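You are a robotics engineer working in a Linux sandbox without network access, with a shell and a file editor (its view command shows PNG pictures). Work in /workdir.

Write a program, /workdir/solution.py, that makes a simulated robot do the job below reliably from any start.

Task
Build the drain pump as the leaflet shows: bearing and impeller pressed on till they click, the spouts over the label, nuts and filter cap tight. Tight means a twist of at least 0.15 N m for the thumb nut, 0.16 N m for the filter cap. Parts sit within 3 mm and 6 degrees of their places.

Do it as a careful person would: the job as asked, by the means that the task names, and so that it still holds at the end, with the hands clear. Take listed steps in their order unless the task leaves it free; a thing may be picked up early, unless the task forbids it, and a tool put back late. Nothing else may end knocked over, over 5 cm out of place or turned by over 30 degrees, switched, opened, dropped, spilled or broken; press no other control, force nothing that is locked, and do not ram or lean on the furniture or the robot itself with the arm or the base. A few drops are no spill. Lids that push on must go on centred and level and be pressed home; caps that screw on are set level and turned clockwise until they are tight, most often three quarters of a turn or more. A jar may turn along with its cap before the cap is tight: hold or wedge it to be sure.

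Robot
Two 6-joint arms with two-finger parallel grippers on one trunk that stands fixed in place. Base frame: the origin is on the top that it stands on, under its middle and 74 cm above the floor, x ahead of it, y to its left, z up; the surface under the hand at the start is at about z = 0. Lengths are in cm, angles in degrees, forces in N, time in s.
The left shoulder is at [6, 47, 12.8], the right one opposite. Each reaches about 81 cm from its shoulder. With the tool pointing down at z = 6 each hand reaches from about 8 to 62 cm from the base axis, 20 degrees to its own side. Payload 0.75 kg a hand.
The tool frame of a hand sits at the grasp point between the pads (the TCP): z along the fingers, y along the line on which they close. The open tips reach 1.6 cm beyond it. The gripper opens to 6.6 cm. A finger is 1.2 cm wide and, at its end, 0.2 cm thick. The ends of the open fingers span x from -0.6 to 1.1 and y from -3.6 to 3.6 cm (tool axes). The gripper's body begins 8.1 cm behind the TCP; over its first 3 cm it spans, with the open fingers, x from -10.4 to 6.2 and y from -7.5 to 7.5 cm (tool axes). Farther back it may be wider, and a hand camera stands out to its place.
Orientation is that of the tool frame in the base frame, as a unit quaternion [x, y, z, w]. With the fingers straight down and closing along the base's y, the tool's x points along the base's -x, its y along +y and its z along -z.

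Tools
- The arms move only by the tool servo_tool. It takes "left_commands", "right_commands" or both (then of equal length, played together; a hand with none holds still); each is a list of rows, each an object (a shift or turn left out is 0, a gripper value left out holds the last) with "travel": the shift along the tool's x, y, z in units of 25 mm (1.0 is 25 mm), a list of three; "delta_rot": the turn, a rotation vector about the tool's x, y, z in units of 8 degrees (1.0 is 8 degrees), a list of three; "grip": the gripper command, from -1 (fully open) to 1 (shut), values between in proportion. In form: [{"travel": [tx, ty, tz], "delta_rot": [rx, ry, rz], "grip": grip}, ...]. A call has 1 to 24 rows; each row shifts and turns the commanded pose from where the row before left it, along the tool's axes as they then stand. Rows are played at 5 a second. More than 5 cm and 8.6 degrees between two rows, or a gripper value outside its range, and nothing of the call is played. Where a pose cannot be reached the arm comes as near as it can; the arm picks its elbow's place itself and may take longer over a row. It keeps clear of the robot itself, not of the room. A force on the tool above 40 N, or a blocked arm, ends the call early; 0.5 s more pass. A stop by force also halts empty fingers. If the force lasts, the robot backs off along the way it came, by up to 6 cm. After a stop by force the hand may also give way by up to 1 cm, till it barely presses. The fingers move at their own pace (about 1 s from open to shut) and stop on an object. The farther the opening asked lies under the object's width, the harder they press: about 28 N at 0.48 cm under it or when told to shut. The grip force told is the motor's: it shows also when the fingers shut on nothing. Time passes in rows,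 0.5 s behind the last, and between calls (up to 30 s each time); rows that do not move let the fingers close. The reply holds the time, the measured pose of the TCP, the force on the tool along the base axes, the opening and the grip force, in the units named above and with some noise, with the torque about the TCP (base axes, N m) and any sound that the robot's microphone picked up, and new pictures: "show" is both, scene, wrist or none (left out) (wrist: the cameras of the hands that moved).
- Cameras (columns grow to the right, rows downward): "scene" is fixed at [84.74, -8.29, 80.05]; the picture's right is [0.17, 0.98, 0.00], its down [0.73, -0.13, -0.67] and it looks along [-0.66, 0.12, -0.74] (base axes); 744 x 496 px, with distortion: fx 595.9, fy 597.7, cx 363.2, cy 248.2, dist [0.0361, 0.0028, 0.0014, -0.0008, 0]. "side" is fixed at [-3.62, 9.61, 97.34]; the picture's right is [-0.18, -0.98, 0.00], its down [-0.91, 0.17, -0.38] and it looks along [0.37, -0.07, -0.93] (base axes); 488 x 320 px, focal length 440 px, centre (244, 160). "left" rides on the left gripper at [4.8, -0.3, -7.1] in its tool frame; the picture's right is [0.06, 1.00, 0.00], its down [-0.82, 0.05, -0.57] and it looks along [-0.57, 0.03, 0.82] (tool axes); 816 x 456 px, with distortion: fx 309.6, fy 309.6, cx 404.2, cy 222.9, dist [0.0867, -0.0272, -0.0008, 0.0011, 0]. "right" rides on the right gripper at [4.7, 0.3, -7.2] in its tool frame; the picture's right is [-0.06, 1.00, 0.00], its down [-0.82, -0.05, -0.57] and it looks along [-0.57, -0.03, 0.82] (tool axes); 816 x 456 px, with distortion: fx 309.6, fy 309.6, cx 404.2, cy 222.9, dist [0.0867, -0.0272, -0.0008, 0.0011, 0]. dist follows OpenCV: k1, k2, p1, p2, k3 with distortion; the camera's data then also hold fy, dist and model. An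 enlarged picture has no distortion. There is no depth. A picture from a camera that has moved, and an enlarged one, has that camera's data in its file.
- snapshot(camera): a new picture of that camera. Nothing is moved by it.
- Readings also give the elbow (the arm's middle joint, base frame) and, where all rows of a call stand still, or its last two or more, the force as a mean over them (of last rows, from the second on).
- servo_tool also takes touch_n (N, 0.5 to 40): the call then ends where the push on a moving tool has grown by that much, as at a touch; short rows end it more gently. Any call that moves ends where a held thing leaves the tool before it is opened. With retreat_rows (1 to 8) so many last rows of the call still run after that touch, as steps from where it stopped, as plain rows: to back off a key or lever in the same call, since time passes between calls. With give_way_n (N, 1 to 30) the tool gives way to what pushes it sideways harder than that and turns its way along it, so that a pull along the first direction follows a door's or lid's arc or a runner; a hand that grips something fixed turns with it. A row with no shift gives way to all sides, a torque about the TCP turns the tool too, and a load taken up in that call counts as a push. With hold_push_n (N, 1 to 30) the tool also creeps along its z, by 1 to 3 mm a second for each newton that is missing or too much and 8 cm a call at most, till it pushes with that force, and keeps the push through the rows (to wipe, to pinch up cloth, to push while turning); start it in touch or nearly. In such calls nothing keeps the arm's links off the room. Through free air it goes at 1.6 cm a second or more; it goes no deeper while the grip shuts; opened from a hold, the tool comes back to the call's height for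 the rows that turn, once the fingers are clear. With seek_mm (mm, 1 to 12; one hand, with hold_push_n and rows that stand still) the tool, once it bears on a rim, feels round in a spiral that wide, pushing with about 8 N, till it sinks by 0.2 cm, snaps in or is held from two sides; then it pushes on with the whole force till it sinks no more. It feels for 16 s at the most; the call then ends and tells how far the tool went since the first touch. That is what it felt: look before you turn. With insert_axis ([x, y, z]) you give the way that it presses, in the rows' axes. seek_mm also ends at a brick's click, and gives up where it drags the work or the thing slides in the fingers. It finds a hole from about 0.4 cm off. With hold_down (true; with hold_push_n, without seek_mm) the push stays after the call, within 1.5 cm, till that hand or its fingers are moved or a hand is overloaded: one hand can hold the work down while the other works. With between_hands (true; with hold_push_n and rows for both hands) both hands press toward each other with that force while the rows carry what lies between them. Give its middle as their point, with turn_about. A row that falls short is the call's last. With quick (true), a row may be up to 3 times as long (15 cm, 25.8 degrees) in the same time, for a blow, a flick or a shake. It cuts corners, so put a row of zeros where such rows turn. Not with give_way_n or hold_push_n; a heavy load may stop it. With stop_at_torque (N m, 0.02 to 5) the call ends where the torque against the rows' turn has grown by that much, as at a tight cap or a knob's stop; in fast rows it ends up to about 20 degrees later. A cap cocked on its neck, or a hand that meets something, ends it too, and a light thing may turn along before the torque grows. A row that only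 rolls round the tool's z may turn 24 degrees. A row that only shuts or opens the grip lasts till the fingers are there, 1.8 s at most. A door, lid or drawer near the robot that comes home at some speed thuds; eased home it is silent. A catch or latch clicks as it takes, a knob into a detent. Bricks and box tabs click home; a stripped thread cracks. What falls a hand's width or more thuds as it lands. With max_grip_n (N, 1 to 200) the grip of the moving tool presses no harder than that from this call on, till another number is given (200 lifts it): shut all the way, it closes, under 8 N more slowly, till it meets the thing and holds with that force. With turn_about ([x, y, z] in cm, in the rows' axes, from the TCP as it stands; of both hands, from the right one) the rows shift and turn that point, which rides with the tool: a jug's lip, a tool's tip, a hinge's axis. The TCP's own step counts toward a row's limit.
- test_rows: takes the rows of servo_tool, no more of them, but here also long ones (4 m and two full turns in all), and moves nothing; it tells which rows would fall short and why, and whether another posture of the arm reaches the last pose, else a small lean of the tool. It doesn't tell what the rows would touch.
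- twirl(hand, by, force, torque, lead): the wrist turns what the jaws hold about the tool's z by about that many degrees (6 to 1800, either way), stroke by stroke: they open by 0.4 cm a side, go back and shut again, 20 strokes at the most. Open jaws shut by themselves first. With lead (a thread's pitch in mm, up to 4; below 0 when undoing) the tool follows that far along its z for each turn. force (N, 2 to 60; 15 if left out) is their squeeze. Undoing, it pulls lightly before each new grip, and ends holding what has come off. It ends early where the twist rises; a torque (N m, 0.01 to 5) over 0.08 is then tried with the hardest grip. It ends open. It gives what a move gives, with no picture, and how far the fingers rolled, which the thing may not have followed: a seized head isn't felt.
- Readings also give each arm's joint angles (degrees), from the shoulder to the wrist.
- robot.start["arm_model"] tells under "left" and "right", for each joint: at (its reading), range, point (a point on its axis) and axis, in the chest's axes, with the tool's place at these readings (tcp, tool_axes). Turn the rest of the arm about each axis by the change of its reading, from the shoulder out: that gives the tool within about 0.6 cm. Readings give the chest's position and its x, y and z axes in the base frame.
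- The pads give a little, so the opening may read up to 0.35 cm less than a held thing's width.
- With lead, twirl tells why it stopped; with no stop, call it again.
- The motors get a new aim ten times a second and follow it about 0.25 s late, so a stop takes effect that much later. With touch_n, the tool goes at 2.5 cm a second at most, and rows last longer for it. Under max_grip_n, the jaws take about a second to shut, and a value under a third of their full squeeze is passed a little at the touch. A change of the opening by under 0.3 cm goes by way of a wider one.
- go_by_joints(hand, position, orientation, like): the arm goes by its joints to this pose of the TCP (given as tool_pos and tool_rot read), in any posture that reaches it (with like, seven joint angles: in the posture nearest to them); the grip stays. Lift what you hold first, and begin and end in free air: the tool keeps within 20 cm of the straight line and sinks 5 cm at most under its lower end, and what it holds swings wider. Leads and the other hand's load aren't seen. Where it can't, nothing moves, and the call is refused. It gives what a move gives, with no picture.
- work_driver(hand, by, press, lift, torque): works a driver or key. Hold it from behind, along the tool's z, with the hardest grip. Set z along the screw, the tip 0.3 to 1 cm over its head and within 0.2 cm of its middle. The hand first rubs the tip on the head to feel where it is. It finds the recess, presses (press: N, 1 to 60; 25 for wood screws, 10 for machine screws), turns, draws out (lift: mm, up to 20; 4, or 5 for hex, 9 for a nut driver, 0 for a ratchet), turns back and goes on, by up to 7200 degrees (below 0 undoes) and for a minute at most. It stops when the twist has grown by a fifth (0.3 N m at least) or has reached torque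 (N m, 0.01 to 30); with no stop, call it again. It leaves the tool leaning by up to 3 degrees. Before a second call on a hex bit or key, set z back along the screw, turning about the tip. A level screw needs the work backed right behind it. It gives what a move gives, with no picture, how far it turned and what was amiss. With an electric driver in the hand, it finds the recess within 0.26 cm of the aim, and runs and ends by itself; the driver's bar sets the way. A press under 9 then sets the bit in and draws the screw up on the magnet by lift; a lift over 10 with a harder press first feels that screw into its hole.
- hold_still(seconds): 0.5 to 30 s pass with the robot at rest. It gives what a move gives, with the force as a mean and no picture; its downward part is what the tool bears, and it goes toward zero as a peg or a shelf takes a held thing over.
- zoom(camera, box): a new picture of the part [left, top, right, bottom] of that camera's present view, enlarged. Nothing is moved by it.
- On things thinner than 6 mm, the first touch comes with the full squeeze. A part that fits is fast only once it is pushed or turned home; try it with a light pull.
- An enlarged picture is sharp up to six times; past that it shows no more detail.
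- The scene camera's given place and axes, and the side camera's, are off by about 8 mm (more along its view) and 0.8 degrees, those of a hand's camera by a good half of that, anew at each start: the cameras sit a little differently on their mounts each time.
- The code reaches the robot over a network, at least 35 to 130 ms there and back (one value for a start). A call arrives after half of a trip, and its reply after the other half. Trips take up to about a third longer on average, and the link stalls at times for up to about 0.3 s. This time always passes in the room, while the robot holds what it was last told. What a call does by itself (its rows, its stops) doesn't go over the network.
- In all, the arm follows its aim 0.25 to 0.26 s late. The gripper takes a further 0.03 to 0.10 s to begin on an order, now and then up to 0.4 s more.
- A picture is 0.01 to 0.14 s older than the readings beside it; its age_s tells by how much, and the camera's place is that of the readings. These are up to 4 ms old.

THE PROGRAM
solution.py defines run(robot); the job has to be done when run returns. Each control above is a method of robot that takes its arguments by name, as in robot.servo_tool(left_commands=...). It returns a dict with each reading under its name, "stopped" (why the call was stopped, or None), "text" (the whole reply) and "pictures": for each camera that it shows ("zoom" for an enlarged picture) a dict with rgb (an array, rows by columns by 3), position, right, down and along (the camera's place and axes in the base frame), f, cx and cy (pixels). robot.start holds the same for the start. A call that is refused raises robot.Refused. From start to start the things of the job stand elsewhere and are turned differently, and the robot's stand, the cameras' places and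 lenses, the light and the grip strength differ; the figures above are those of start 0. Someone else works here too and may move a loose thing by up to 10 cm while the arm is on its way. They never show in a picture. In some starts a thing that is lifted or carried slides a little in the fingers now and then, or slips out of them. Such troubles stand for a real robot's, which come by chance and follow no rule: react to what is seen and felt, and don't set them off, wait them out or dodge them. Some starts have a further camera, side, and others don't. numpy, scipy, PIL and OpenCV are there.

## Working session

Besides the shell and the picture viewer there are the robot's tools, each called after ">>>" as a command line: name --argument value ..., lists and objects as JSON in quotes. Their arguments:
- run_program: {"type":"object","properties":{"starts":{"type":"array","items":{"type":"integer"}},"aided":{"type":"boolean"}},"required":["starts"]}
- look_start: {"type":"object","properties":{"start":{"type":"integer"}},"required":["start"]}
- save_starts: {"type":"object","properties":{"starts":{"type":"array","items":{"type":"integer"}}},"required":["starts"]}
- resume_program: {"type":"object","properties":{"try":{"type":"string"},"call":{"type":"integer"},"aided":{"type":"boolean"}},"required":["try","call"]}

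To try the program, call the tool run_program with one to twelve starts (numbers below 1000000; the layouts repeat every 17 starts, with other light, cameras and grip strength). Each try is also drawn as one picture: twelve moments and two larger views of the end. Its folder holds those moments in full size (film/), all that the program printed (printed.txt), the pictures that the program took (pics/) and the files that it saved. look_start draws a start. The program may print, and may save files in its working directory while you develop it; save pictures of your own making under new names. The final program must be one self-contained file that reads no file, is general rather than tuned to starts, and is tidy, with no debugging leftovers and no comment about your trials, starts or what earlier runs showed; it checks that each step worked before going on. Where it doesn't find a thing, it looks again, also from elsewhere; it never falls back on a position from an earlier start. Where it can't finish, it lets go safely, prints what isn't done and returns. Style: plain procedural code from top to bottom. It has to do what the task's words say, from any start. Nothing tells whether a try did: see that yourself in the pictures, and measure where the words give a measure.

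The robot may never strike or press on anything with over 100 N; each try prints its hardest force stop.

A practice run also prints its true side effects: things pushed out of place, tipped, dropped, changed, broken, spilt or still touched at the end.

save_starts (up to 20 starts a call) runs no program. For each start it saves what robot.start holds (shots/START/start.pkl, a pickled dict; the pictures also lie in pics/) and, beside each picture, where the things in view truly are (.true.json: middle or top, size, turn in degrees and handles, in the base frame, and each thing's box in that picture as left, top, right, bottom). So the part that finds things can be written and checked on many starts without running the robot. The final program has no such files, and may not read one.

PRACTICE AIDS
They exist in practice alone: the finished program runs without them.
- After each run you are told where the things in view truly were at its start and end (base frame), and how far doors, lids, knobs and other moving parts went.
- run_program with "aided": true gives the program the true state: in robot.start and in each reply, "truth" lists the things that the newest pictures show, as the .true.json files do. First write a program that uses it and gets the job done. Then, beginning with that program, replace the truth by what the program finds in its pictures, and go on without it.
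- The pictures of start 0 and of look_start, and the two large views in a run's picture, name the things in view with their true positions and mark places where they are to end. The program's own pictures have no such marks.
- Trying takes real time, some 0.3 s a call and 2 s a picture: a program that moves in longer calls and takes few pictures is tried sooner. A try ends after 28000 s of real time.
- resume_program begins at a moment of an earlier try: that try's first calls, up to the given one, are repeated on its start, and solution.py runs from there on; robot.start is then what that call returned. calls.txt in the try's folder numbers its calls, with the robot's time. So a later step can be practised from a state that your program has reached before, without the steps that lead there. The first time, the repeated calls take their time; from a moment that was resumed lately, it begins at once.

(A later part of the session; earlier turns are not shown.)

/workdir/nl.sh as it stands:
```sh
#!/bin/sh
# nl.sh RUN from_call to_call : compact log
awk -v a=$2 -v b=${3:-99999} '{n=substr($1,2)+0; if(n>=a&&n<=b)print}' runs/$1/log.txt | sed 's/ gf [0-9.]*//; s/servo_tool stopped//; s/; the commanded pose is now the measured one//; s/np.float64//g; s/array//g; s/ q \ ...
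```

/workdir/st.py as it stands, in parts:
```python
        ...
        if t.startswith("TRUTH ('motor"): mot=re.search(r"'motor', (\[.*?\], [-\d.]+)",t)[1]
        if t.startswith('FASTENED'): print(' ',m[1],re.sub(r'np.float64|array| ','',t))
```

```bash
cd /workdir && cat runs/024_start0/printed.txt; grep -n "DROP\|CHECKPOINT\|RELOCATE\|FIT \|LOSE\|MISSED\|set down\|shut" runs/024_start0/log.txt | sed 's/ gf .*//' | cut -c1-170 | head -90
```

```text
PLAN (0, ['rotor', 'ring', 'cap'])
Stopped because the rotor won't go on. Not done: rotor, bearing, impeller, ring, housing, nut, nut, nut, filter, cap.
70:[62 57s] CHECKPOINT motor real 157 cpu 18
72:[62 57s] RELOCATE cap right 0.50 lean 0.00 tool tilt 0.02 to 0
77:[70 71s]    shut right [24.25 -7.59  2.25] axis [-0.18 -0.14] gap 5.70
80:[75 77s]    set down right [ 27.49 -22.48   0.9 ] axis [-0.08 -0.11] gap 5.66
90:[84 84s] RELOCATE motor left 0.51 lean 0.00 tool tilt 0.05 to 0
94:[90 97s]    shut left [28.34  5.8   5.8 ] axis [-0.17  0.31] gap 5.32
97:[93 102s] LOSE motor [23.43 -0.11 10.69]
111:[104 112s] RELOCATE motor right 0.51 lean 0.00 tool tilt 0.04 to 0
115:[110 126s]    shut right [25.91  3.87  5.51] axis [-0.01 -0.05] gap 5.32
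118:[116 133s]    set down right [22.98  0.03  0.98] axis [ 0.02 -0.42] gap 5.32
126:[124 140s] CHECKPOINT rotor real 289 cpu 29
127:[124 140s] FIT rotor left lean 0.00
131:[130 152s]    shut left [27.4  18.31  6.1 ] axis [-0.16 -0.03] gap 0.46
132:[131 154s] LOSE rotor [27.49 18.13 10.02]
147:[142 160s] FIT rotor left lean 0.00
151:[147 169s]    shut left [27.46 18.69  5.89] axis [ 0.2  -0.49] gap 0.49
152:[149 172s]    DROP rotor left [24.31  5.52 11.62] axis [-0.38 -0.08] gap 0.49
153:[152 176s] LOSE rotor [24.42  5.12 20.24]
172:[167 191s] LOSE rotor [34.86 -0.79  3.43]
182:[175 195s] LOSE rotor [21.1   7.35  0.64]
190:[181 199s] LOSE rotor [25.86  3.12  0.4 ]
202:[199 209s] LOSE rotor [29.72 11.69  2.2 ]
209:[204 212s] LOSE rotor [24.52 16.03  1.77]
228:[221 234s] LOSE rotor [32.24 21.73  1.16]
236:[227 238s] LOSE rotor [30.67 11.52  1.02]
249:[239 258s] LOSE rotor [12.41 25.67  7.12]
262:[250 270s] LOSE rotor [20.7  -6.74  2.01]
272:[258 281s] LOSE rotor [24.8  16.67  1.87]
284:[266 292s] RELOCATE rotor right 17.56 lean 80.00 tool tilt 6.84 to 22
293:[274 304s]    MISSED right [ 50.93 -11.9    0.96] axis [-5.24  3.59] gap 0.00
299:[281 312s] LOSE rotor [ 51.12 -14.73   0.8 ]
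307:[286 318s] RELOCATE rotor right 21.68 lean 70.00 tool tilt 24.59 to 12
314:[291 322s] LOSE rotor [ 55.03 -19.83   1.55]
323:[296 330s] LOSE rotor [ 55.62 -18.65   1.6 ]
328:[299 334s] LOSE rotor [ 54.41 -11.03   0.77]
337:[305 339s] LOSE rotor [ 55.15 -13.69   0.9 ]
349:[323 353s] LOSE rotor [38.32 -3.33  0.74]
355:[327 357s] LOSE rotor [ 54.07 -11.47   2.12]
369:[336 370s] RELOCATE rotor right 1.51 lean 20.00 tool tilt 19.67 to 0
373:[339 373s] RELOCATE rotor right 2.90 lean 20.00 tool tilt 19.54 to 0
380:[345 381s] LOSE rotor [36.89 -3.68  3.56]
392:[355 395s] LOSE rotor [38.72 -8.71  2.26]
403:[362 405s] LOSE rotor [53.66  0.05  1.61]
408:[365 408s] LOSE rotor [ 53.06 -10.47   2.78]
423:[388 433s] LOSE rotor [ 53.74 -12.24   2.46]
428:[391 436s] LOSE rotor [ 54.62 -19.88   1.81]
444:[404 453s] LOSE rotor [23.98 16.89  6.59]
451:[410 461s] LOSE rotor [17.53 -5.42  1.21]
471:[429 487s] LOSE rotor [ 22.98 -13.45   2.27]
484:[438 494s] RELOCATE rotor right 14.20 lean 100.00 tool tilt 46.75 to 90
491:[443 499s] LOSE rotor [ 14.96 -27.1    7.15]
507:[455 518s] LOSE rotor [ 22.15 -33.85   6.22]
515:[461 524s] LOSE rotor [ 22.5  -30.29   0.84]
526:[478 534s] RELOCATE rotor right 16.90 lean 110.00 tool tilt 46.80 to 90
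533:[483 539s] LOSE rotor [ 20.27 -33.61   7.22]
547:[494 551s] RELOCATE rotor right 17.26 lean 110.00 tool tilt 47.72 to 90
554:[499 556s] LOSE rotor [ 21.74 -34.48   7.12]
568:[509 568s] RELOCATE rotor right 16.99 lean 110.00 tool tilt 47.18 to 90
575:[514 574s] LOSE rotor [ 20.21 -32.17   6.11]
587:[523 583s] LOSE rotor [ 22.91 -31.68   1.42]
601:[532 592s] LOSE rotor [ 17.08 -25.04   1.04]
608:[537 596s] RELOCATE rotor right 0.70 lean 10.00 tool tilt 5.17 to 0
614:[543 605s]    MISSED right [ 21.6  -32.74   4.89] axis [-6.68 -3.14] gap 0.00
621:[550 610s] LOSE rotor [ 22.83 -31.64   0.05]
634:[559 620s] LOSE rotor [ 22.13 -31.41   0.26]
640:[563 623s] LOSE rotor [ 32.67 -38.8    2.04]
653:[572 631s] RELOCATE rotor right 15.82 lean 100.00 tool tilt 51.35 to 90
660:[577 637s] LOSE rotor [ 20.3  -35.19   7.29]
674:[588 650s] LOSE rotor [ 22.63 -31.38   0.38]
686:[597 660s] LOSE rotor [ 17.1  -24.78   0.73]
697:[615 672s] LOSE rotor [ 15.69 -26.47   5.95]
707:[622 682s] LOSE rotor [ 46.08 -55.27   1.17]
720:[632 695s] RELOCATE rotor left 13.05 lean 90.00 tool tilt 47.67 to 90
727:[638 704s] LOSE rotor [35.25 -6.84  7.3 ]
740:[648 718s] LOSE rotor [37.31 -3.76  2.58]
748:[655 726s] LOSE rotor [33.95 17.09  1.8 ]
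759:[662 737s] LOSE rotor [54.01 -7.83  1.85]
766:[667 741s] LOSE rotor [37.23 -3.26  0.64]
772:[671 745s] LOSE rotor [ 54.1  -11.5    2.09]
779:[685 751s] LOSE rotor [32.22 -9.18  1.12]
791:[693 760s] LOSE rotor [ 53.89 -12.99   2.41]
796:[696 763s] RELOCATE rotor right 22.99 lean 70.00 tool tilt 24.46 to 12
```

```bash
cd /workdir && W=200 ./nl.sh 024_start0 149 260 | grep -v "calls\|^$" | head -130; cat rc.py tv.py
```

```text
[149 172s] DROP rotor left [24.31 5.52 11.62] axis [-0.38 -0.08] gap 0.49 F [-3.7, 8.7, -3.9] T [-0.12, -0.04, 0.08] q6 4.9
[152 176s] LOSE rotor [24.42 5.12 20.24]
[154 181s] VISIT left [24.42 5.12 1.9 ] [20.91 11.16 17.63]
[156 181s] #090 cell 24 5 0
[156 181s] #091 cell 22 0 5
[157 185s] VISIT left [23. 5. 1.9] [13.87 12.7 17.6 ]
[160 185s] #092 cell 23 5 0
[160 185s] #093 cell 33 5 0
[160 185s] #094 cell 13 5 0
[160 185s] #095 lead rotor s=0.50 n=108 [34.86 -0.79 3.43] tilt 44.7
[160 185s] #096 lead rotor s=0.50 n=200 [21.1 7.35 0.64] tilt 61.6
[160 185s] #097 lead rotor s=0.46 n=203 [25.86 3.12 0.4 ] tilt 73.2
[161 191s] VISIT left [33.47 0.12 5.1 ] [24.14 7.82 18.22]
[162 191s] #098 ring s=0.30 n=277 [34.12 19.94 1.59] tilt 0.9 d [ 0.05 0.51 -0.1 -0.9 0.21 2.8 ]
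[163 191s] #099 impeller s=0.78 n=349 [40.79 19.81 0.93] tilt 0.1 d [ 0.05 0.03 0.04 0.12 -0.02 0.14]
[164 191s] #100 bearing s=0.92 n=258 [34.42 26.14 1.06] tilt 0.2 d [-0.03 -0.02 0.16 -0.01 0.16 0.64]
[165 191s] #101 rough rotor s=0.34 n=105 [36.07 -1.66 4.33] tilt 48.8 d [ 1.21 -0.87 0.9 -6.75 0.05 -4.77]
[166 191s] rivals 0.52 0.43
[166 191s] #102 rotor s=0.52 n=88 [36.07 -1.68 4.31] tilt 44.3 d [ 1.21 -0.89 0.88 -3.33 2.97 -2.87]
[167 191s] #103 nut s=0.79 n=278 [37.74 -2.88 0.92] tilt 0.6 d [-0.04 0.02 0.04 0.4 0.44 -1.92]
[167 191s] LOSE rotor [34.86 -0.79 3.43]
[168 195s] VISIT left [22.59 5.9 1.75] [20.58 17.73 17.79]
[169 195s] #104 motor s=0.46 n=989 [23.06 -0.15 0.82] tilt 0.1 d [ 0. -0.09 -0.08 0.1 -0. -0.08]
[170 195s] #105 ring s=0.31 n=278 [34.37 19.95 1.73] tilt 1.1 d [ 0.24 0.57 0.05 -1.1 -0.01 3.61]
[171 195s] #106 impeller s=0.83 n=400 [40.82 19.77 0.83] tilt 0.0 d [ 0.02 0.05 -0.06 0.02 0.03 -0. ]
[172 195s] #107 collar s=0.91 n=234 [24.7 15.75 1.79] tilt 179.4 d [-0.06 0.06 0.17 -0.14 -0.32 -0.1 ]
[173 195s] #108 rough rotor s=0.29 n=129 [20.24 6.88 1.87] tilt 65.4 d [-0.86 -0.47 1.22 1.78 3.51 0.85]
[174 195s] rivals 0.29 0.22
[174 195s] #109 rotor s=0.29 n=139 [20.17 7.31 2.43] tilt 70.9 d [-0.94 -0.04 1.79 7.37 5.85 -3.01]
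[175 195s] #110 nut s=0.80 n=293 [37.75 -2.82 0.93] tilt 0.5 d [-0.06 0.1 0.05 0.38 0.25 -0.16]
[175 195s] LOSE rotor [21.1 7.35 0.64]
[176 199s] VISIT left [27.4 1.47 1.07] [29.51 13.25 17.05]
[177 199s] #111 motor s=0.49 n=1036 [23.04 -0.21 0.83] tilt 0.0 d [-0.05 -0.12 -0.08 0.02 0.01 -0.03]
[178 199s] #112 collar s=0.86 n=219 [24.84 15.66 1.8 ] tilt 179.5 d [ 0.04 -0. 0.19 0.22 0.73 -0.37]
[179 199s] #113 rough rotor s=0.16 n=137 [25.75 4.21 -0.61] tilt 63.5 d [-0.11 1.09 -1. -8.54 -5.08 -2.32]
[180 199s] rivals 0.21 0.23
[180 199s] #114 rotor s=0.23 n=77 [29.03 -0.17 2.18] tilt 110.3 d [ 3.16 -3.29 1.78 32.13 -46.02 -163.74]
[181 199s] #115 nut s=0.71 n=290 [37.82 -2.93 0.93] tilt 0.2 d [-0.03 0.03 0.05 0.02 0.17 -0.1 ]
[181 199s] LOSE rotor [25.86 3.12 0.4 ]
[192 206s] VISIT left [23. 15. 1.9] [19.5 21.04 17.79]
[193 206s] #116 cell 23 15 0
[193 206s] #117 lead rotor s=0.66 n=201 [29.72 11.69 2.2 ] tilt 93.4
[193 206s] #118 lead rotor s=0.52 n=104 [24.52 16.03 1.77] tilt 21.7
[194 209s] VISIT left [31.24 13.48 2.05] [25.08 23.94 17.39]
[195 209s] #119 ring s=0.30 n=270 [34.35 19.9 1.49] tilt 0.7 d [ 0.11 0.58 -0.19 -0.64 0.41 3.18]
[196 209s] #120 bearing s=0.81 n=283 [34.56 26.13 0.97] tilt 0.2 d [-0.04 0.02 0.06 -0.16 0.16 -0.07]
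[197 209s] #121 collar s=0.88 n=234 [24.8 15.73 1.71] tilt 179.3 d [-0.01 0.07 0.1 -0.44 -0.07 -0.59]
[198 209s] #122 rough rotor s=0.49 n=201 [30.05 11.41 1.63] tilt 90.3 d [ 0.34 -0.28 -0.57 2.31 -1.97 0.43]
[199 209s] rivals 0.49 0.27
[199 209s] #123 rotor s=0.49 n=201 [30.06 11.39 1.61] tilt 90.4 d [ 0.35 -0.3 -0.59 2.21 -1.94 0.44]
[199 209s] LOSE rotor [29.72 11.69 2.2 ]
[200 212s] VISIT left [23.83 16.57 3.95] [17.95 26.94 18.34]
[201 212s] #124 ring s=0.86 n=198 [34.56 20.2 1.61] tilt 0.1 d [ 0.32 0.88 -0.07 0.1 -0.05 0.16]
[202 212s] #125 collar s=0.73 n=130 [24.74 15.73 1.69] tilt 179.9 d [-0.07 0.07 0.08 0.18 0.16 -0.11]
[203 212s] #126 rough rotor s=0.35 n=102 [24.93 16.4 1.81] tilt 28.6 d [ 0.41 0.36 0.04 -5.73 -4.19 -0.5 ]
[204 212s] rivals 0.40 0.49
[204 212s] #127 rotor s=0.49 n=84 [23.08 18.49 6.59] tilt 148.9 d [ -1.44 2.45 4.82 110.8 -111.88 77.89]
[204 212s] LOSE rotor [24.52 16.03 1.77]
[206 220s] VISIT right [23. -5. 1.9] [ 20.7 -16.85 17.15]
[208 220s] #128 cell 23 -5 0
[208 220s] #129 cell 23 -15 0
[210 228s] VISIT left [33. 15. 1.9] [26.97 25.65 17.5 ]
[214 228s] #130 cell 33 15 0
[214 228s] #131 cell 43 5 0
[214 228s] #132 cell 43 15 0
[214 228s] #133 cell 33 25 0
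[214 228s] #134 lead rotor s=0.50 n=224 [32.24 21.73 1.16] tilt 19.1
[214 228s] #135 lead rotor s=0.49 n=225 [30.67 11.52 1.02] tilt 74.9
[215 234s] VISIT left [32.3 22.5 3.38] [26.34 32.64 18.25]
[216 234s] #136 ring s=0.80 n=248 [34.59 20.18 1.6 ] tilt 0.2 d [ 0.02 -0.02 -0.02 0.04 0.03 -0.03]
[217 234s] #137 impeller s=0.80 n=392 [40.98 19.64 0.8 ] tilt 0.1 d [ 0.04 -0.02 -0.08 0.06 0.1 -0.05]
[218 234s] #138 bearing s=0.80 n=311 [34.6 26.15 0.93] tilt 0.4 d [-0. 0.02 0.02 -0.08 0.37 0.57]
[219 234s] #139 collar s=0.77 n=232 [24.83 15.8 1.74] tilt 179.8 d [ 0.02 0.14 0.14 0.05 -0.01 0.15]
[220 234s] #140 rough rotor s=0.19 n=224 [32.21 20.37 2.68] tilt 26.5 d [-0.04 -1.36 1.53 -7.44 -2.97 0.56]
[221 234s] rivals 0.24 0.30
[221 234s] #141 rotor s=0.30 n=156 [31.69 23.51 8.33] tilt 152.5 d [ -0.55 1.78 7.17 0.72 162.48 -69.76]
[221 234s] LOSE rotor [32.24 21.73 1.16]
[222 238s] VISIT left [31.81 13.49 1.62] [25.92 24.07 17.1 ]
[223 238s] #142 ring s=0.85 n=278 [34.56 20.21 1.59] tilt 0.2 d [-0.02 0.01 -0.02 0.04 -0.1 -0.1 ]
[224 238s] #143 bearing s=0.82 n=298 [34.54 26.13 0.97] tilt 0.3 d [-0.05 -0. 0.06 -0.15 0.18 0.47]
[225 238s] #144 collar s=0.88 n=233 [24.8 15.73 1.7 ] tilt 179.4 d [-0.01 0.07 0.1 -0.34 -0.07 0.13]
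[226 238s] #145 rough rotor s=0.43 n=225 [30.11 11.41 1.53] tilt 79.9 d [-0.56 -0.1 0.51 -3.49 3.74 -2.66]
[227 238s] rivals 0.45 0.27
[227 238s] #146 rotor s=0.45 n=226 [30.06 11.49 1.66] tilt 82.5 d [-0.61 -0.03 0.64 -5.33 5.79 -4.48]
[227 238s] LOSE rotor [30.67 11.52 1.02]
[229 246s] VISIT right [33. -5. 1.9] [ 26.96 -15.49 17.16]
[230 246s] #147 cell 33 -5 0
[232 254s] VISIT left [13. 15. 1.6] [11.01 27.08 17.13]
[234 254s] #148 cell 13 15 0
[234 254s] #149 cell 13 25 0
[234 254s] #150 lead rotor s=0.45 n=155 [12.41 25.67 7.12] tilt 177.6
[235 258s] VISIT left [12.34 25.59 4.77] [10.13 37.38 18.52]
[236 258s] #151 filter s=0.71 n=515 [16.51 34.3 0.98] tilt 0.3 d [-0.04 -0.08 -0.02 -0.29 -0.26 0.41]
[237 258s] #152 collar s=0.94 n=230 [24.74 15.73 1.63] tilt 179.6 d [-0.06 0.05 0.03 -0.02 -0.18 0.11]
[238 258s] #153 rough rotor s=0.18 n=183 [12. 24.9 8.26] tilt 175.5 d [-0.41 -0.77 1.14 -2.29 0.24 0.02]
[239 258s] rivals 0.19 0.17
[239 258s] #154 rotor s=0.19 n=175 [11.92 25.24 8.3 ] tilt 170.2 d [-0.49 -0.43 1.18 -7.92 -0.92 0.25]
[239 258s] LOSE rotor [12.41 25.67 7.12]
[241 266s] VISIT right [13. -5. 1.6] [ 11.16 -17.07 16.77]
[243 266s] #155 cell 13 -5 0
[243 266s] #156 cell 13 -15 0
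[243 266s] #157 lead rotor s=0.47 n=123 [20.7 -6.74 2.01] tilt 91.8
[244 270s] VISIT right [22.42 -8.34 1.92] [ 18.75 -14.36 17.58]
[245 270s] #158 motor s=0.72 n=919 [23.1 -0.09 0.89] tilt 0.2 d [ 0. 0.02 -0.03 -0.21 0.1 0.02]
[246 270s] #159 cap s=0.54 n=377 [ 27.55 -22.51 0.86] tilt 0.4 d [ 0.04 0.04 -0.04 -0.37 0.08 -0.67]
[247 270s] #160 collar s=0.55 n=228 [24.8 15.63 1.65] tilt 179.8 d [ 0. -0.04 0.05 0.41 0.22 0.46]
[248 270s] #161 rough rotor s=0.32 n=202 [20.74 -6.72 2.14] tilt 92.0 d [ 0.05 0.02 0.13 0.08 0.17 -0.86]
[249 270s] rivals 0.24 0.22
[249 270s] #162 rotor s=0.24 n=193 [20.46 -6.16 1.76] tilt 93.2 d [-0.24 0.57 -0.25 0.85 1.08 -1.31]
[250 270s] #163 nut s=0.75 n=292 [37.81 -2.94 0.96] tilt 0.2 d [-0.02 0.01 0.07 -0.15 0.13 0.21]
[250 270s] LOSE rotor [20.7 -6.74 2.01]
[252 278s] VISIT left [23. 25. 1.9] [16.86 35.5 17.69]
[253 278s] #164 cell 23 25 0
[253 278s] #165 lead rotor s=0.46 n=104 [24.8 16.67 1.87] tilt 47.1
[254 281s] VISIT left [23.87 18.14 3.46] [17.81 28.58 17.68]
[255 281s] #166 ring s=0.87 n=277 [34.6 20.19 1.59] tilt 0.1 d [ 0.07 -0.03 -0.05 -0.09 -0.01 -0.01]
[256 281s] #167 collar s=0.89 n=134 [24.78 15.71 1.64] tilt 179.5 d [-0.01 0.03 0.04 -0.11 -0.31 0.07]
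[257 281s] #168 rough rotor s=0.39 n=100 [24.87 16.39 2.28] tilt 38.7 d [ 0.07 -0.28 0.41 8.61 2.33 1.12]
[258 281s] rivals 0.41 0.53
[258 281s] #169 rotor s=0.53 n=83 [22.34 19.73 7.21] tilt 139.0 d [ -2.46 3.06 5.34 -61.71 110.2 -120.99]
[258 281s] LOSE rotor [24.8 16.67 1.87]
[260 289s] VISIT right [43. -5. 1.9] [36.39 -7.4 17.04]
# rc.py RUN KIND n...: recognise on traced cells
import sys
exec(open('/workdir/solution.py').read())
from tv import traces
from PIL import Image, ImageDraw
src=open('/workdir/dev.py').read(); exec(src[src.index('def overlay'):src.index('def traces')]); exec(src[src.index('def view_of'):])
def colour_of(kind,pose,view):
    eye, pixels = view['pose'][:3, 3], project(view, apply(pose, MODELS[kind]['points']))
    grid = np.stack(np.meshgrid(*np.linspace(pixels.min(axis=0), pixels.max(axis=0), 24).T), axis=2)
    far = apply(view['pose'], 200 * np.dstack([(grid - view['centre']) / view['f'], np.ones((24, 24))]).reshape(-1, 3))
    inside = hides(MODELS[kind], apply(inverse(pose), eye), apply(inverse(pose), far)) & in_view(view, far)
    c=np.median(sample(view['image'], grid).reshape(-1, 3)[inside], axis=0); l=np.log(c+4); return c,l[[0,2]]-l[1]
if __name__=='__main__':
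  T=traces('runs/'+sys.argv[1]); kind=sys.argv[2]; ims=[]
  for n in sys.argv[3:]:
    t=T[int(n)]; v=view_of(t); c=[float(x) for x in t['name'].split()[1:]]; place=board_place(*c[:2]) if c[2]<2 else np.array(c)+(0,0,.5)
    fits=[]
    for tipped in (False,True):
        fits+=matches(MODELS[kind],stances(kind,place,tipped),spread(5,.5,10,10) if tipped else spread(5,.3,2,5),v,6.5,(),4+4*tipped,lambda p:has_colour(kind,p,v))
    fits.sort(key=lambda f:-f['score'])
    for f in fits[:3]: print(n,'%.2f'%f['score'],f['count'],f['pose'][:3,3],'%.0f'%tilt(f['pose']),has_colour(kind,f['pose'],v),*colour_of(kind,f['pose'],v))
    ims.append(overlay(v,[(MODELS[kind],f['pose']) for f in fits[:1]],t['text']))
  sheet(ims,'pics/m.png',2,.8)
# tv.py rundir n1 n2 ... : sheet of traced views -> pics/m.png   (env C cols, S scale, RAW=1 no overlay)
import sys,pickle,os,cv2,numpy as np
from PIL import Image,ImageDraw
def traces(d):
    out={}
    with open(d+'/trace.pkl','rb') as f:
        while True:
            try: t=pickle.load(f)
            except Exception: return out
            out[t['n']]=t
if __name__=='__main__':
    ims=[]
    for a in sys.argv[1:]:
        if not a.isdigit(): T=traces(a if '/' in a else 'runs/'+a); continue
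        t=T[int(a)]; im=np.ascontiguousarray((255*(cv2.imdecode(t['jpg'],1)/255.)**float(os.environ.get('G',.6))).astype('uint8'))
        for k,P in enumerate(t['pts'] if not os.environ.get('RAW') else []):
            for x,y in P: cv2.circle(im,(int(round(x*8)),int(round(y*8))),8,[(255,0,255),(0,255,255),(255,255,0),(255,80,0)][k%4],-1,cv2.LINE_AA,3)
        im=Image.fromarray(im)
        if 'tool' in t['view']: im=im.rotate(180)
        sc=float(os.environ.get('S',.6)); im=im.resize((int(im.width*sc),int(im.height*sc)),Image.LANCZOS)
        ImageDraw.Draw(im).text((3,3),t['text'],fill=(255,255,0),font_size=13); ims.append(im)
    cols=min(len(ims),int(os.environ.get('C',3))); w=max(i.width for i in ims);h=max(i.height for i in ims)
    M=Image.new('RGB',(w*cols,h*((len(ims)+cols-1)//cols)))
    for k,i in enumerate(ims): M.paste(i,(w*(k%cols),h*(k//cols)))
    M.save('pics/m.png')
```

```bash
cd /workdir && C=2 S=.9 python tv.py 024_start0 117 123 135 146
```

```text
(no output)
```

View /workdir/pics/m.png

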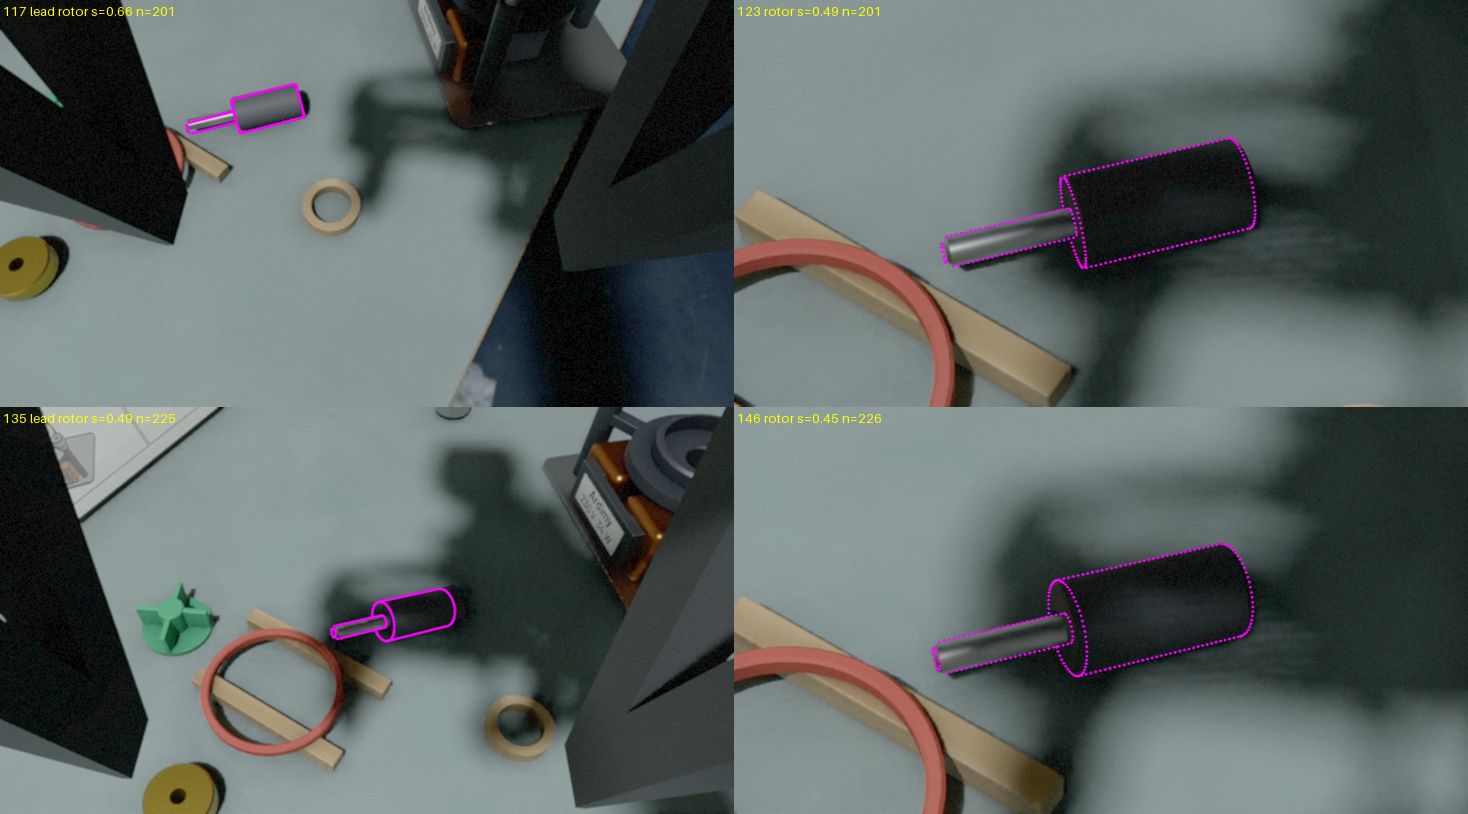

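```bash
cd /workdir && for r in 024_start0 024_start5 024_start15; do echo $r; grep -E "#[0-9]+ rotor s=0\.(5[3-9]|[6-9])" runs/$r/log.txt | sed 's/  */ /g' | cut -c1-140; done
```

```text
024_start0
[33 24s] #028 rotor s=0.84 n=112 [27.17 18.07 1.1 ] tilt 0.1 d [-0.32 -0.38 0.32 -0.04 -0.79 -0.02]
[48 43s] #039 rotor s=0.78 n=226 [27.44 18.11 0.99] tilt 0.6 d [ 0.02 -0.08 0.09 -0.53 -0.14 0.8 ]
[124 140s] #077 rotor s=0.64 n=227 [27.36 18.31 0.91] tilt 0.1 d [ 0.02 0. 0.01 0.01 -0.05 -0.05]
[127 148s] #078 rotor s=0.80 n=166 [27.33 18.33 0.98] tilt 0.1 d [-0.02 0.02 0.07 -0.02 -0.12 -0.15]
[142 160s] #088 rotor s=0.61 n=226 [27.49 18.4 0.74] tilt 0.7 d [-0.1 -0.05 0.14 -0.08 0.58 -0.28]
[144 165s] #089 rotor s=0.79 n=139 [27.54 18.57 0.96] tilt 0.1 d [ 0.05 0.08 0.06 0.12 -0.08 -0.07]
[258 281s] #169 rotor s=0.53 n=83 [22.34 19.73 7.21] tilt 139.0 d [ -2.46 3.06 5.34 -61.71 110.2 -120.99]
[265 292s] #176 rotor s=0.57 n=177 [ 51.99 -15.4 1.36] tilt 84.5 d [ 0.2 -0.23 -0.48 -17.55 2.59 -14.77]
[286 318s] #188 rotor s=0.56 n=199 [ 55.03 -19.83 1.55] tilt 90.0 d [ 0.28 -0.06 -0.06 -3.38 -0.36 -7.59]
[335 370s] #222 rotor s=0.60 n=81 [36.41 -4.11 4.4 ] tilt 39.6 d [-1. -0.39 2.01 -7.57 -8.13 -7.13]
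[339 373s] #225 rotor s=0.53 n=80 [37.12 -3.48 3.14] tilt 38.5 d [ 0.7 0.63 -1.26 10.18 11.31 -18.12]
[403 453s] #267 rotor s=0.53 n=84 [24.29 18.33 6.85] tilt 158.6 d [ 0.3 1.44 0.26 -15.51 -2.41 0.78]
[437 494s] #294 rotor s=0.61 n=67 [ 14.96 -27.1 7.15] tilt 146.6 d [ -2.18 -3.39 6.89 -115.38 -115.7 -67.2 ]
[477 534s] #321 rotor s=0.61 n=65 [ 20.27 -33.61 7.22] tilt 156.7 d [ -3.05 -1.47 6.35 -156.65 1.52 -59.04]
[492 551s] #334 rotor s=0.61 n=63 [ 21.74 -34.48 7.12] tilt 156.8 d [ -0.95 -3. 6.87 -112.63 -111.13 -57.1 ]
[507 568s] #348 rotor s=0.56 n=79 [ 20.21 -32.17 6.12] tilt 157.2 d [ -2.12 1.08 4.9 164.01 -1.48 68.99]
[536 596s] #375 rotor s=0.56 n=94 [ 22.51 -31.81 0.47] tilt 15.1 d [ 0.39 -0.55 -0.41 -5.91 -8.21 -2.14]
[540 601s] #378 rotor s=0.55 n=77 [ 22.95 -31.62 0.41] tilt 20.7 d [ 0.44 0.19 -0.06 3.68 -4.17 -6.47]
[570 631s] #401 rotor s=0.57 n=99 [ 20.3 -35.19 7.29] tilt 145.0 d [ -3.42 -4.16 6.32 119.22 74.44 107.18]
[631 695s] #445 rotor s=0.71 n=67 [35.25 -6.84 7.3 ] tilt 137.5 d [ -0.76 -1.57 3.69 -67.14 -112.69 -119.23]
[647 718s] #458 rotor s=0.54 n=85 [37.18 -3.94 4.29] tilt 32.2 d [-0.13 -0.18 1.71 -4.77 2.32 -0.17]
[696 763s] #491 rotor s=0.56 n=199 [ 54.89 -19.85 1.95] tilt 89.6 d [ 0.38 0.07 -0.04 -0.76 -0.11 -5.88]
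024_start5
[54 53s] #040 rotor s=0.53 n=226 [27.15 5.78 0.8 ] tilt 0.2 d [-0.16 0.66 0.16 0.49 -0.56 -0.08]
[156 139s] #124 rotor s=0.59 n=48 [37.52 5.91 -1.52] tilt 15.9 d [-0.95 -0.75 -3.94 5.52 3.44 0.91]
[184 174s] #149 rotor s=0.56 n=175 [ 50.01 -15.12 1.49] tilt 84.0 d [ 0.82 1.05 -0.92 2.97 -0. 4.34]
[304 322s] #225 rotor s=0.72 n=67 [ 28.9 -21.4 7.1] tilt 145.0 d [ -2.4 -3.85 5.47 -68.71 -120.44 -112.25]
[382 401s] #288 rotor s=0.53 n=156 [ 13.26 -26.67 6.3 ] tilt 161.2 d [ -2.07 -2.11 6.11 -0.12 164.12 42.95]
[387 405s] #292 rotor s=0.56 n=156 [ 14.34 -28.65 8.06] tilt 165.2 d [ 0.11 -0.74 0.32 13.35 -3.81 1.08]
[408 426s] #311 rotor s=0.70 n=71 [ 14.62 -27.82 7.19] tilt 150.1 d [ -0.83 -2.92 6.35 -111.86 -109.74 -68.36]
[423 443s] #325 rotor s=0.53 n=102 [ 13.54 -26.61 4.2 ] tilt 31.3 d [-1.32 -0.76 0.55 -9.5 -4.46 -5.77]
[496 524s] #377 rotor s=0.57 n=71 [22.21 18.77 6.71] tilt 151.5 d [ -2.42 2.22 5.81 -129.39 75.37 -97.8 ]
[598 636s] #455 rotor s=0.57 n=93 [ 31.26 -18.02 0.73] tilt 17.6 d [-0.07 -0.65 -0.49 -4.55 -0.29 -1.62]
[634 671s] #483 rotor s=0.67 n=67 [ 27.02 -19.31 7.37] tilt 144.6 d [ -4.39 -1.44 5.48 121.31 68.65 113.01]
[655 692s] #504 rotor s=0.60 n=89 [ 30.09 -19.7 4.54] tilt 39.3 d [-0.62 -1.27 1.17 6.12 -4.64 0.07]
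[662 697s] #510 rotor s=0.54 n=87 [ 30.44 -18.65 3.2 ] tilt 41.0 d [ 0.36 1.05 -1.34 2.25 0.29 -0.48]
[672 708s] #514 rotor s=0.59 n=89 [ 29.46 -19.46 4.36] tilt 36.8 d [-0.98 -0.81 1.17 -9.67 -4.27 -5.91]
[690 722s] #524 rotor s=0.59 n=85 [ 29.37 -19.43 4.36] tilt 36.6 d [-0.84 -0.64 1.3 3.11 -1.91 0.4 ]
[697 727s] #530 rotor s=0.55 n=85 [ 30.06 -18.6 2.96] tilt 34.2 d [ 0.69 0.83 -1.4 -1.3 2.11 -0.3 ]
[707 737s] #534 rotor s=0.62 n=79 [ 29.43 -19.19 4.51] tilt 40.2 d [-0.63 -0.59 1.55 4.42 -4.25 1.03]
[768 798s] #581 rotor s=0.72 n=96 [21.8 -1.64 1.39] tilt 19.3 d [ 0.51 3.24 -5.88 -170.06 0.35 -4.66]
024_start15
[42 33s] #034 rotor s=0.63 n=207 [29.27 10.71 0.81] tilt 0.4 d [ 1.66 -1.86 0.18 0.4 -1.09 -1.13]
[55 49s] #043 rotor s=0.86 n=226 [29.39 11.1 1.02] tilt 0.5 d [-0.02 -0.02 0.12 -0.41 -0.37 1.9 ]
[85 85s] #069 rotor s=0.77 n=224 [29.22 11.05 0.94] tilt 0.5 d [ 0. -0. 0.05 -0.51 -0.07 -0.94]
[147 153s] #098 rotor s=0.76 n=226 [29.19 10.96 0.96] tilt 0.6 d [-0.06 -0.06 0.07 0.03 0.55 -0.7 ]
[150 160s] #099 rotor s=0.84 n=167 [29.28 11.01 0.98] tilt 0.2 d [ 0.04 -0.01 0.09 -0.15 0.11 -0. ]
[164 178s] #103 rotor s=0.56 n=81 [25.03 0.11 2.81] tilt 9.5 d [ 0.32 -0.05 -0.29 -0.24 -7.33 0.17]
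[491 508s] #363 rotor s=0.61 n=148 [20.63 -3.1 7.68] tilt 167.8 d [ 1.51 -0.16 -1.15 -12.95 4.57 0.09]
[522 537s] #392 rotor s=0.62 n=82 [17.81 13.15 4.22] tilt 166.7 d [ -0.26 1.2 3.77 119.44 -120.41 40.29]
[555 571s] #421 rotor s=0.57 n=185 [50.76 -9.52 1.77] tilt 98.7 d [ 0.32 1.46 -0.37 2.34 0.44 -0.45]
[578 601s] #434 rotor s=0.53 n=176 [ 55.23 -13.02 1.09] tilt 89.0 d [ 0.54 -6.89 -1.02 0.91 -4.94 179.51]
[637 663s] #475 rotor s=0.58 n=215 [32.8 -5.61 1.17] tilt 75.0 d [ -0.01 -0.85 0.7 -24.05 -15.22 -16.89]
[641 671s] #478 rotor s=0.59 n=197 [32.62 -6.1 1.82] tilt 85.0 d [ -0.18 -0.48 0.66 3.29 -15.78 -8.11]
[654 690s] #482 rotor s=0.78 n=200 [ 37.07 -13.02 1.95] tilt 93.4 d [-0.2 0.07 0.18 -2.14 1.76 -0.23]
[658 698s] #484 rotor s=0.75 n=211 [ 37.27 -12.82 1.72] tilt 91.7 d [ 0.21 0.2 -0.22 -69.75 -84.61 4.74]
[672 721s] #488 rotor s=0.81 n=225 [39.89 27.42 0.95] tilt 0.1 d [-0.06 0.07 0.05 -0.13 0.07 -0. ]
[674 724s] #489 rotor s=0.84 n=151 [39.91 27.42 0.86] tilt 0.2 d [ 0. 0.01 -0.04 -0.05 0.19 -0.13]
```

```bash
cd /workdir && for r in 2 11; do cat runs/024_start$r/printed.txt; awk '/CHECKPOINT nut/{f=1} f' runs/024_start$r/log.txt | grep "DROP\|CHECKPOINT\|RELOCATE\|FIT \|LOSE\|MISSED\|set down\|shut\|FASTENED" | sed 's/ gf .*//; s/  */ /g; s/array//; s/np.float64//' | cut -c1-150 | head -60; done
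```

```text
PLAN (0, ['housing', 'nut', 'filter'])
Stopped because the nut is nowhere to be seen. Not done: nut, filter, cap.
[241 307s] CHECKPOINT nut real 528 cpu 32
[241 307s] FIT nut left lean 0.00
[246 316s] shut left [18.35 13.9 1.39] axis [ 0.71 -0.04] gap 2.07
[248 319s] DROP nut left [21.22 5.89 14.52] axis [-0.1 -0.41] gap 2.07
[251 322s] LOSE nut [21.33 5.64 18.74]
[257 327s] MISFIT nut felt False seen None
[257 327s] LOSE nut [21.62 5.4 9.51]
[270 344s] LOSE nut [51.21 13.85 -1.91]
[275 347s] LOSE nut [48.5 14.44 1.71]
[279 355s] LOSE nut [17.67 -8.72 10.7 ]
[298 367s] LOSE nut [32.1 5.17 1.22]
[307 380s] LOSE nut [15.74 12.5 1.39]
[311 383s] LOSE nut [15.56 20.85 1.86]
[318 396s] LOSE nut [15.41 -8.77 2.02]
[321 399s] LOSE nut [12.3 -8.48 1.83]
[324 401s] LOSE nut [ 15.6 -11.49 1.78]
[333 413s] LOSE nut [44.48 22.54 2.01]
[341 425s] LOSE nut [ 51.93 -24.22 1.64]
[351 435s] LOSE nut [32.42 33.76 2.07]
[357 444s] LOSE nut [46.19 4.11 2.1 ]
[363 452s] LOSE nut [15.65 23.67 1.98]
[372 466s] LOSE nut [ 48.76 -16.66 1.69]
[380 482s] LOSE nut [12.31 38.14 3.39]
[387 490s] LOSE nut [ 15.43 -19.88 1.62]
[391 495s] LOSE nut [ 15.33 -33.81 2.21]
[403 517s] LOSE nut [16.81 41.32 2.94]
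[411 528s] LOSE nut [ 33.86 -35.49 2.75]
[416 537s] FIT nut right lean 0.00
[421 545s] shut right [ 34.81 -35.21 1.53] axis [-0.16 -0.13] gap 2.07
[434 561s] MISFIT nut felt True seen (([-0.07, -0.04, 0.15]), (0.5))
[519 718s] FASTENED nut True (([-0.05, 0.04, 0.03]), (0.6))
[520 718s] CHECKPOINT nut real 1342 cpu 104
[520 718s] FIT nut right lean 0.00
[527 732s] shut right [40.63 -3.2 1.57] axis [-0.12 0.17] gap 2.07
[540 748s] MISFIT nut felt True seen (([ 0.04, -0.02, 0.07]), (0.2))
[620 896s] FASTENED nut True (([ 0.04, -0.02, 0.06]), (0.3))
[621 896s] CHECKPOINT nut real 1723 cpu 110
[631 914s] RELOCATE nut left 20.40 lean 80.00 tool tilt 43.00 to 90
[637 925s] MISSED left [51.31 -0.46 1.12] axis [-36.58 10.56] gap 3.78
[644 936s] LOSE nut [52.19 0.08 0.9 ]
[650 942s] LOSE nut [50.89 2.84 1.67]
[657 953s] LOSE nut [51.54 0.21 2.16]
[660 955s] LOSE nut [52.99 -3.26 1.75]
[673 961s] LOSE nut [34.57 -8.37 1.16]
[681 972s] LOSE nut [32.28 19.56 2.17]
[688 984s] LOSE nut [32.97 -4.73 1.74]
[705 1015s] LOSE nut [28.94 -0.21 1.49]
[714 1026s] LOSE nut [42.84 33.52 1.99]
[727 1044s] LOSE nut [23.48 20.84 1.51]
[741 1064s] LOSE nut [17.31 7.62 0.06]
[745 1067s] LOSE nut [15.48 19.91 2.09]
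[749 1075s] LOSE nut [15.58 -2.37 2.18]
[755 1080s] LOSE nut [ 15.55 -18.25 1.45]
[759 1084s] LOSE nut [ 15.57 -21.19 1.27]
[766 1096s] LOSE nut [17.06 44.22 1.09]
[769 1102s] LOSE nut [17.74 41.07 2.4 ]
[776 1111s] LOSE nut [15.72 28.25 1.67]
[784 1123s] LOSE nut [ 15.45 -19.43 1.59]
[788 1125s] LOSE nut [ 15.44 -32.12 1.55]
[792 1130s] LOSE nut [ 15.5 -35.19 1.22]
PLAN (0, ['ring', 'nut', 'nut'])
Stopped because the nut won't go on. Not done: nut, nut, filter, cap.
[263 339s] CHECKPOINT nut real 582 cpu 44
[263 339s] FIT nut right lean 0.00
[268 348s] shut right [ 42.68 -26.82 1.58] axis [ 0.12 -0.27] gap 2.02
[270 352s] DROP nut right [26.25 -1.57 14.26] axis [-0.95 0.86] gap 2.02
[273 356s] LOSE nut [26.39 -1.09 18.58]
[292 377s] LOSE nut [27.85 7.46 9.95]
[297 381s] LOSE nut [22.93 9.84 0.3 ]
[311 392s] LOSE nut [14.4 -2.97 0.64]
[319 400s] LOSE nut [28.27 -0.18 2.18]
[328 419s] LOSE nut [29.86 -2.45 2.18]
[332 427s] LOSE nut [13.73 10.28 1.31]
[338 434s] LOSE nut [26.45 -2.46 2.74]
[349 454s] LOSE nut [51.24 5.76 0.91]
[352 454s] LOSE nut [50.6 -2.22 -0.43]
[357 462s] LOSE nut [13.7 8.54 2.05]
[362 464s] LOSE nut [16.79 6.97 2.32]
[365 468s] LOSE nut [16.81 9.9 1.7 ]
[381 488s] LOSE nut [ 41.01 -18.65 1.95]
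[385 491s] LOSE nut [ 50.22 -15.92 0.07]
[399 512s] FIT nut right lean 0.00
[406 524s] shut right [40.18 -7.86 1.69] axis [0.15 0.28] gap 2.02
[408 528s] DROP nut right [22.49 4.5 14.83] axis [-1.21 -0.25] gap 2.02
[411 531s] LOSE nut [22.26 4.83 18.69]
[422 551s] LOSE nut [28.42 -3.85 1.64]
[427 554s] FIT nut right lean 0.00
[432 563s] shut right [34.31 -6.29 1.46] axis [ 0.38 -0.17] gap 2.02
[449 584s] MISFIT nut felt True seen (([0.01, 0. , 0. ]), (0.8))
[533 738s] FASTENED nut True (([0. , 0.01, 0.03]), (0.7))
[534 738s] CHECKPOINT nut real 1394 cpu 115
```

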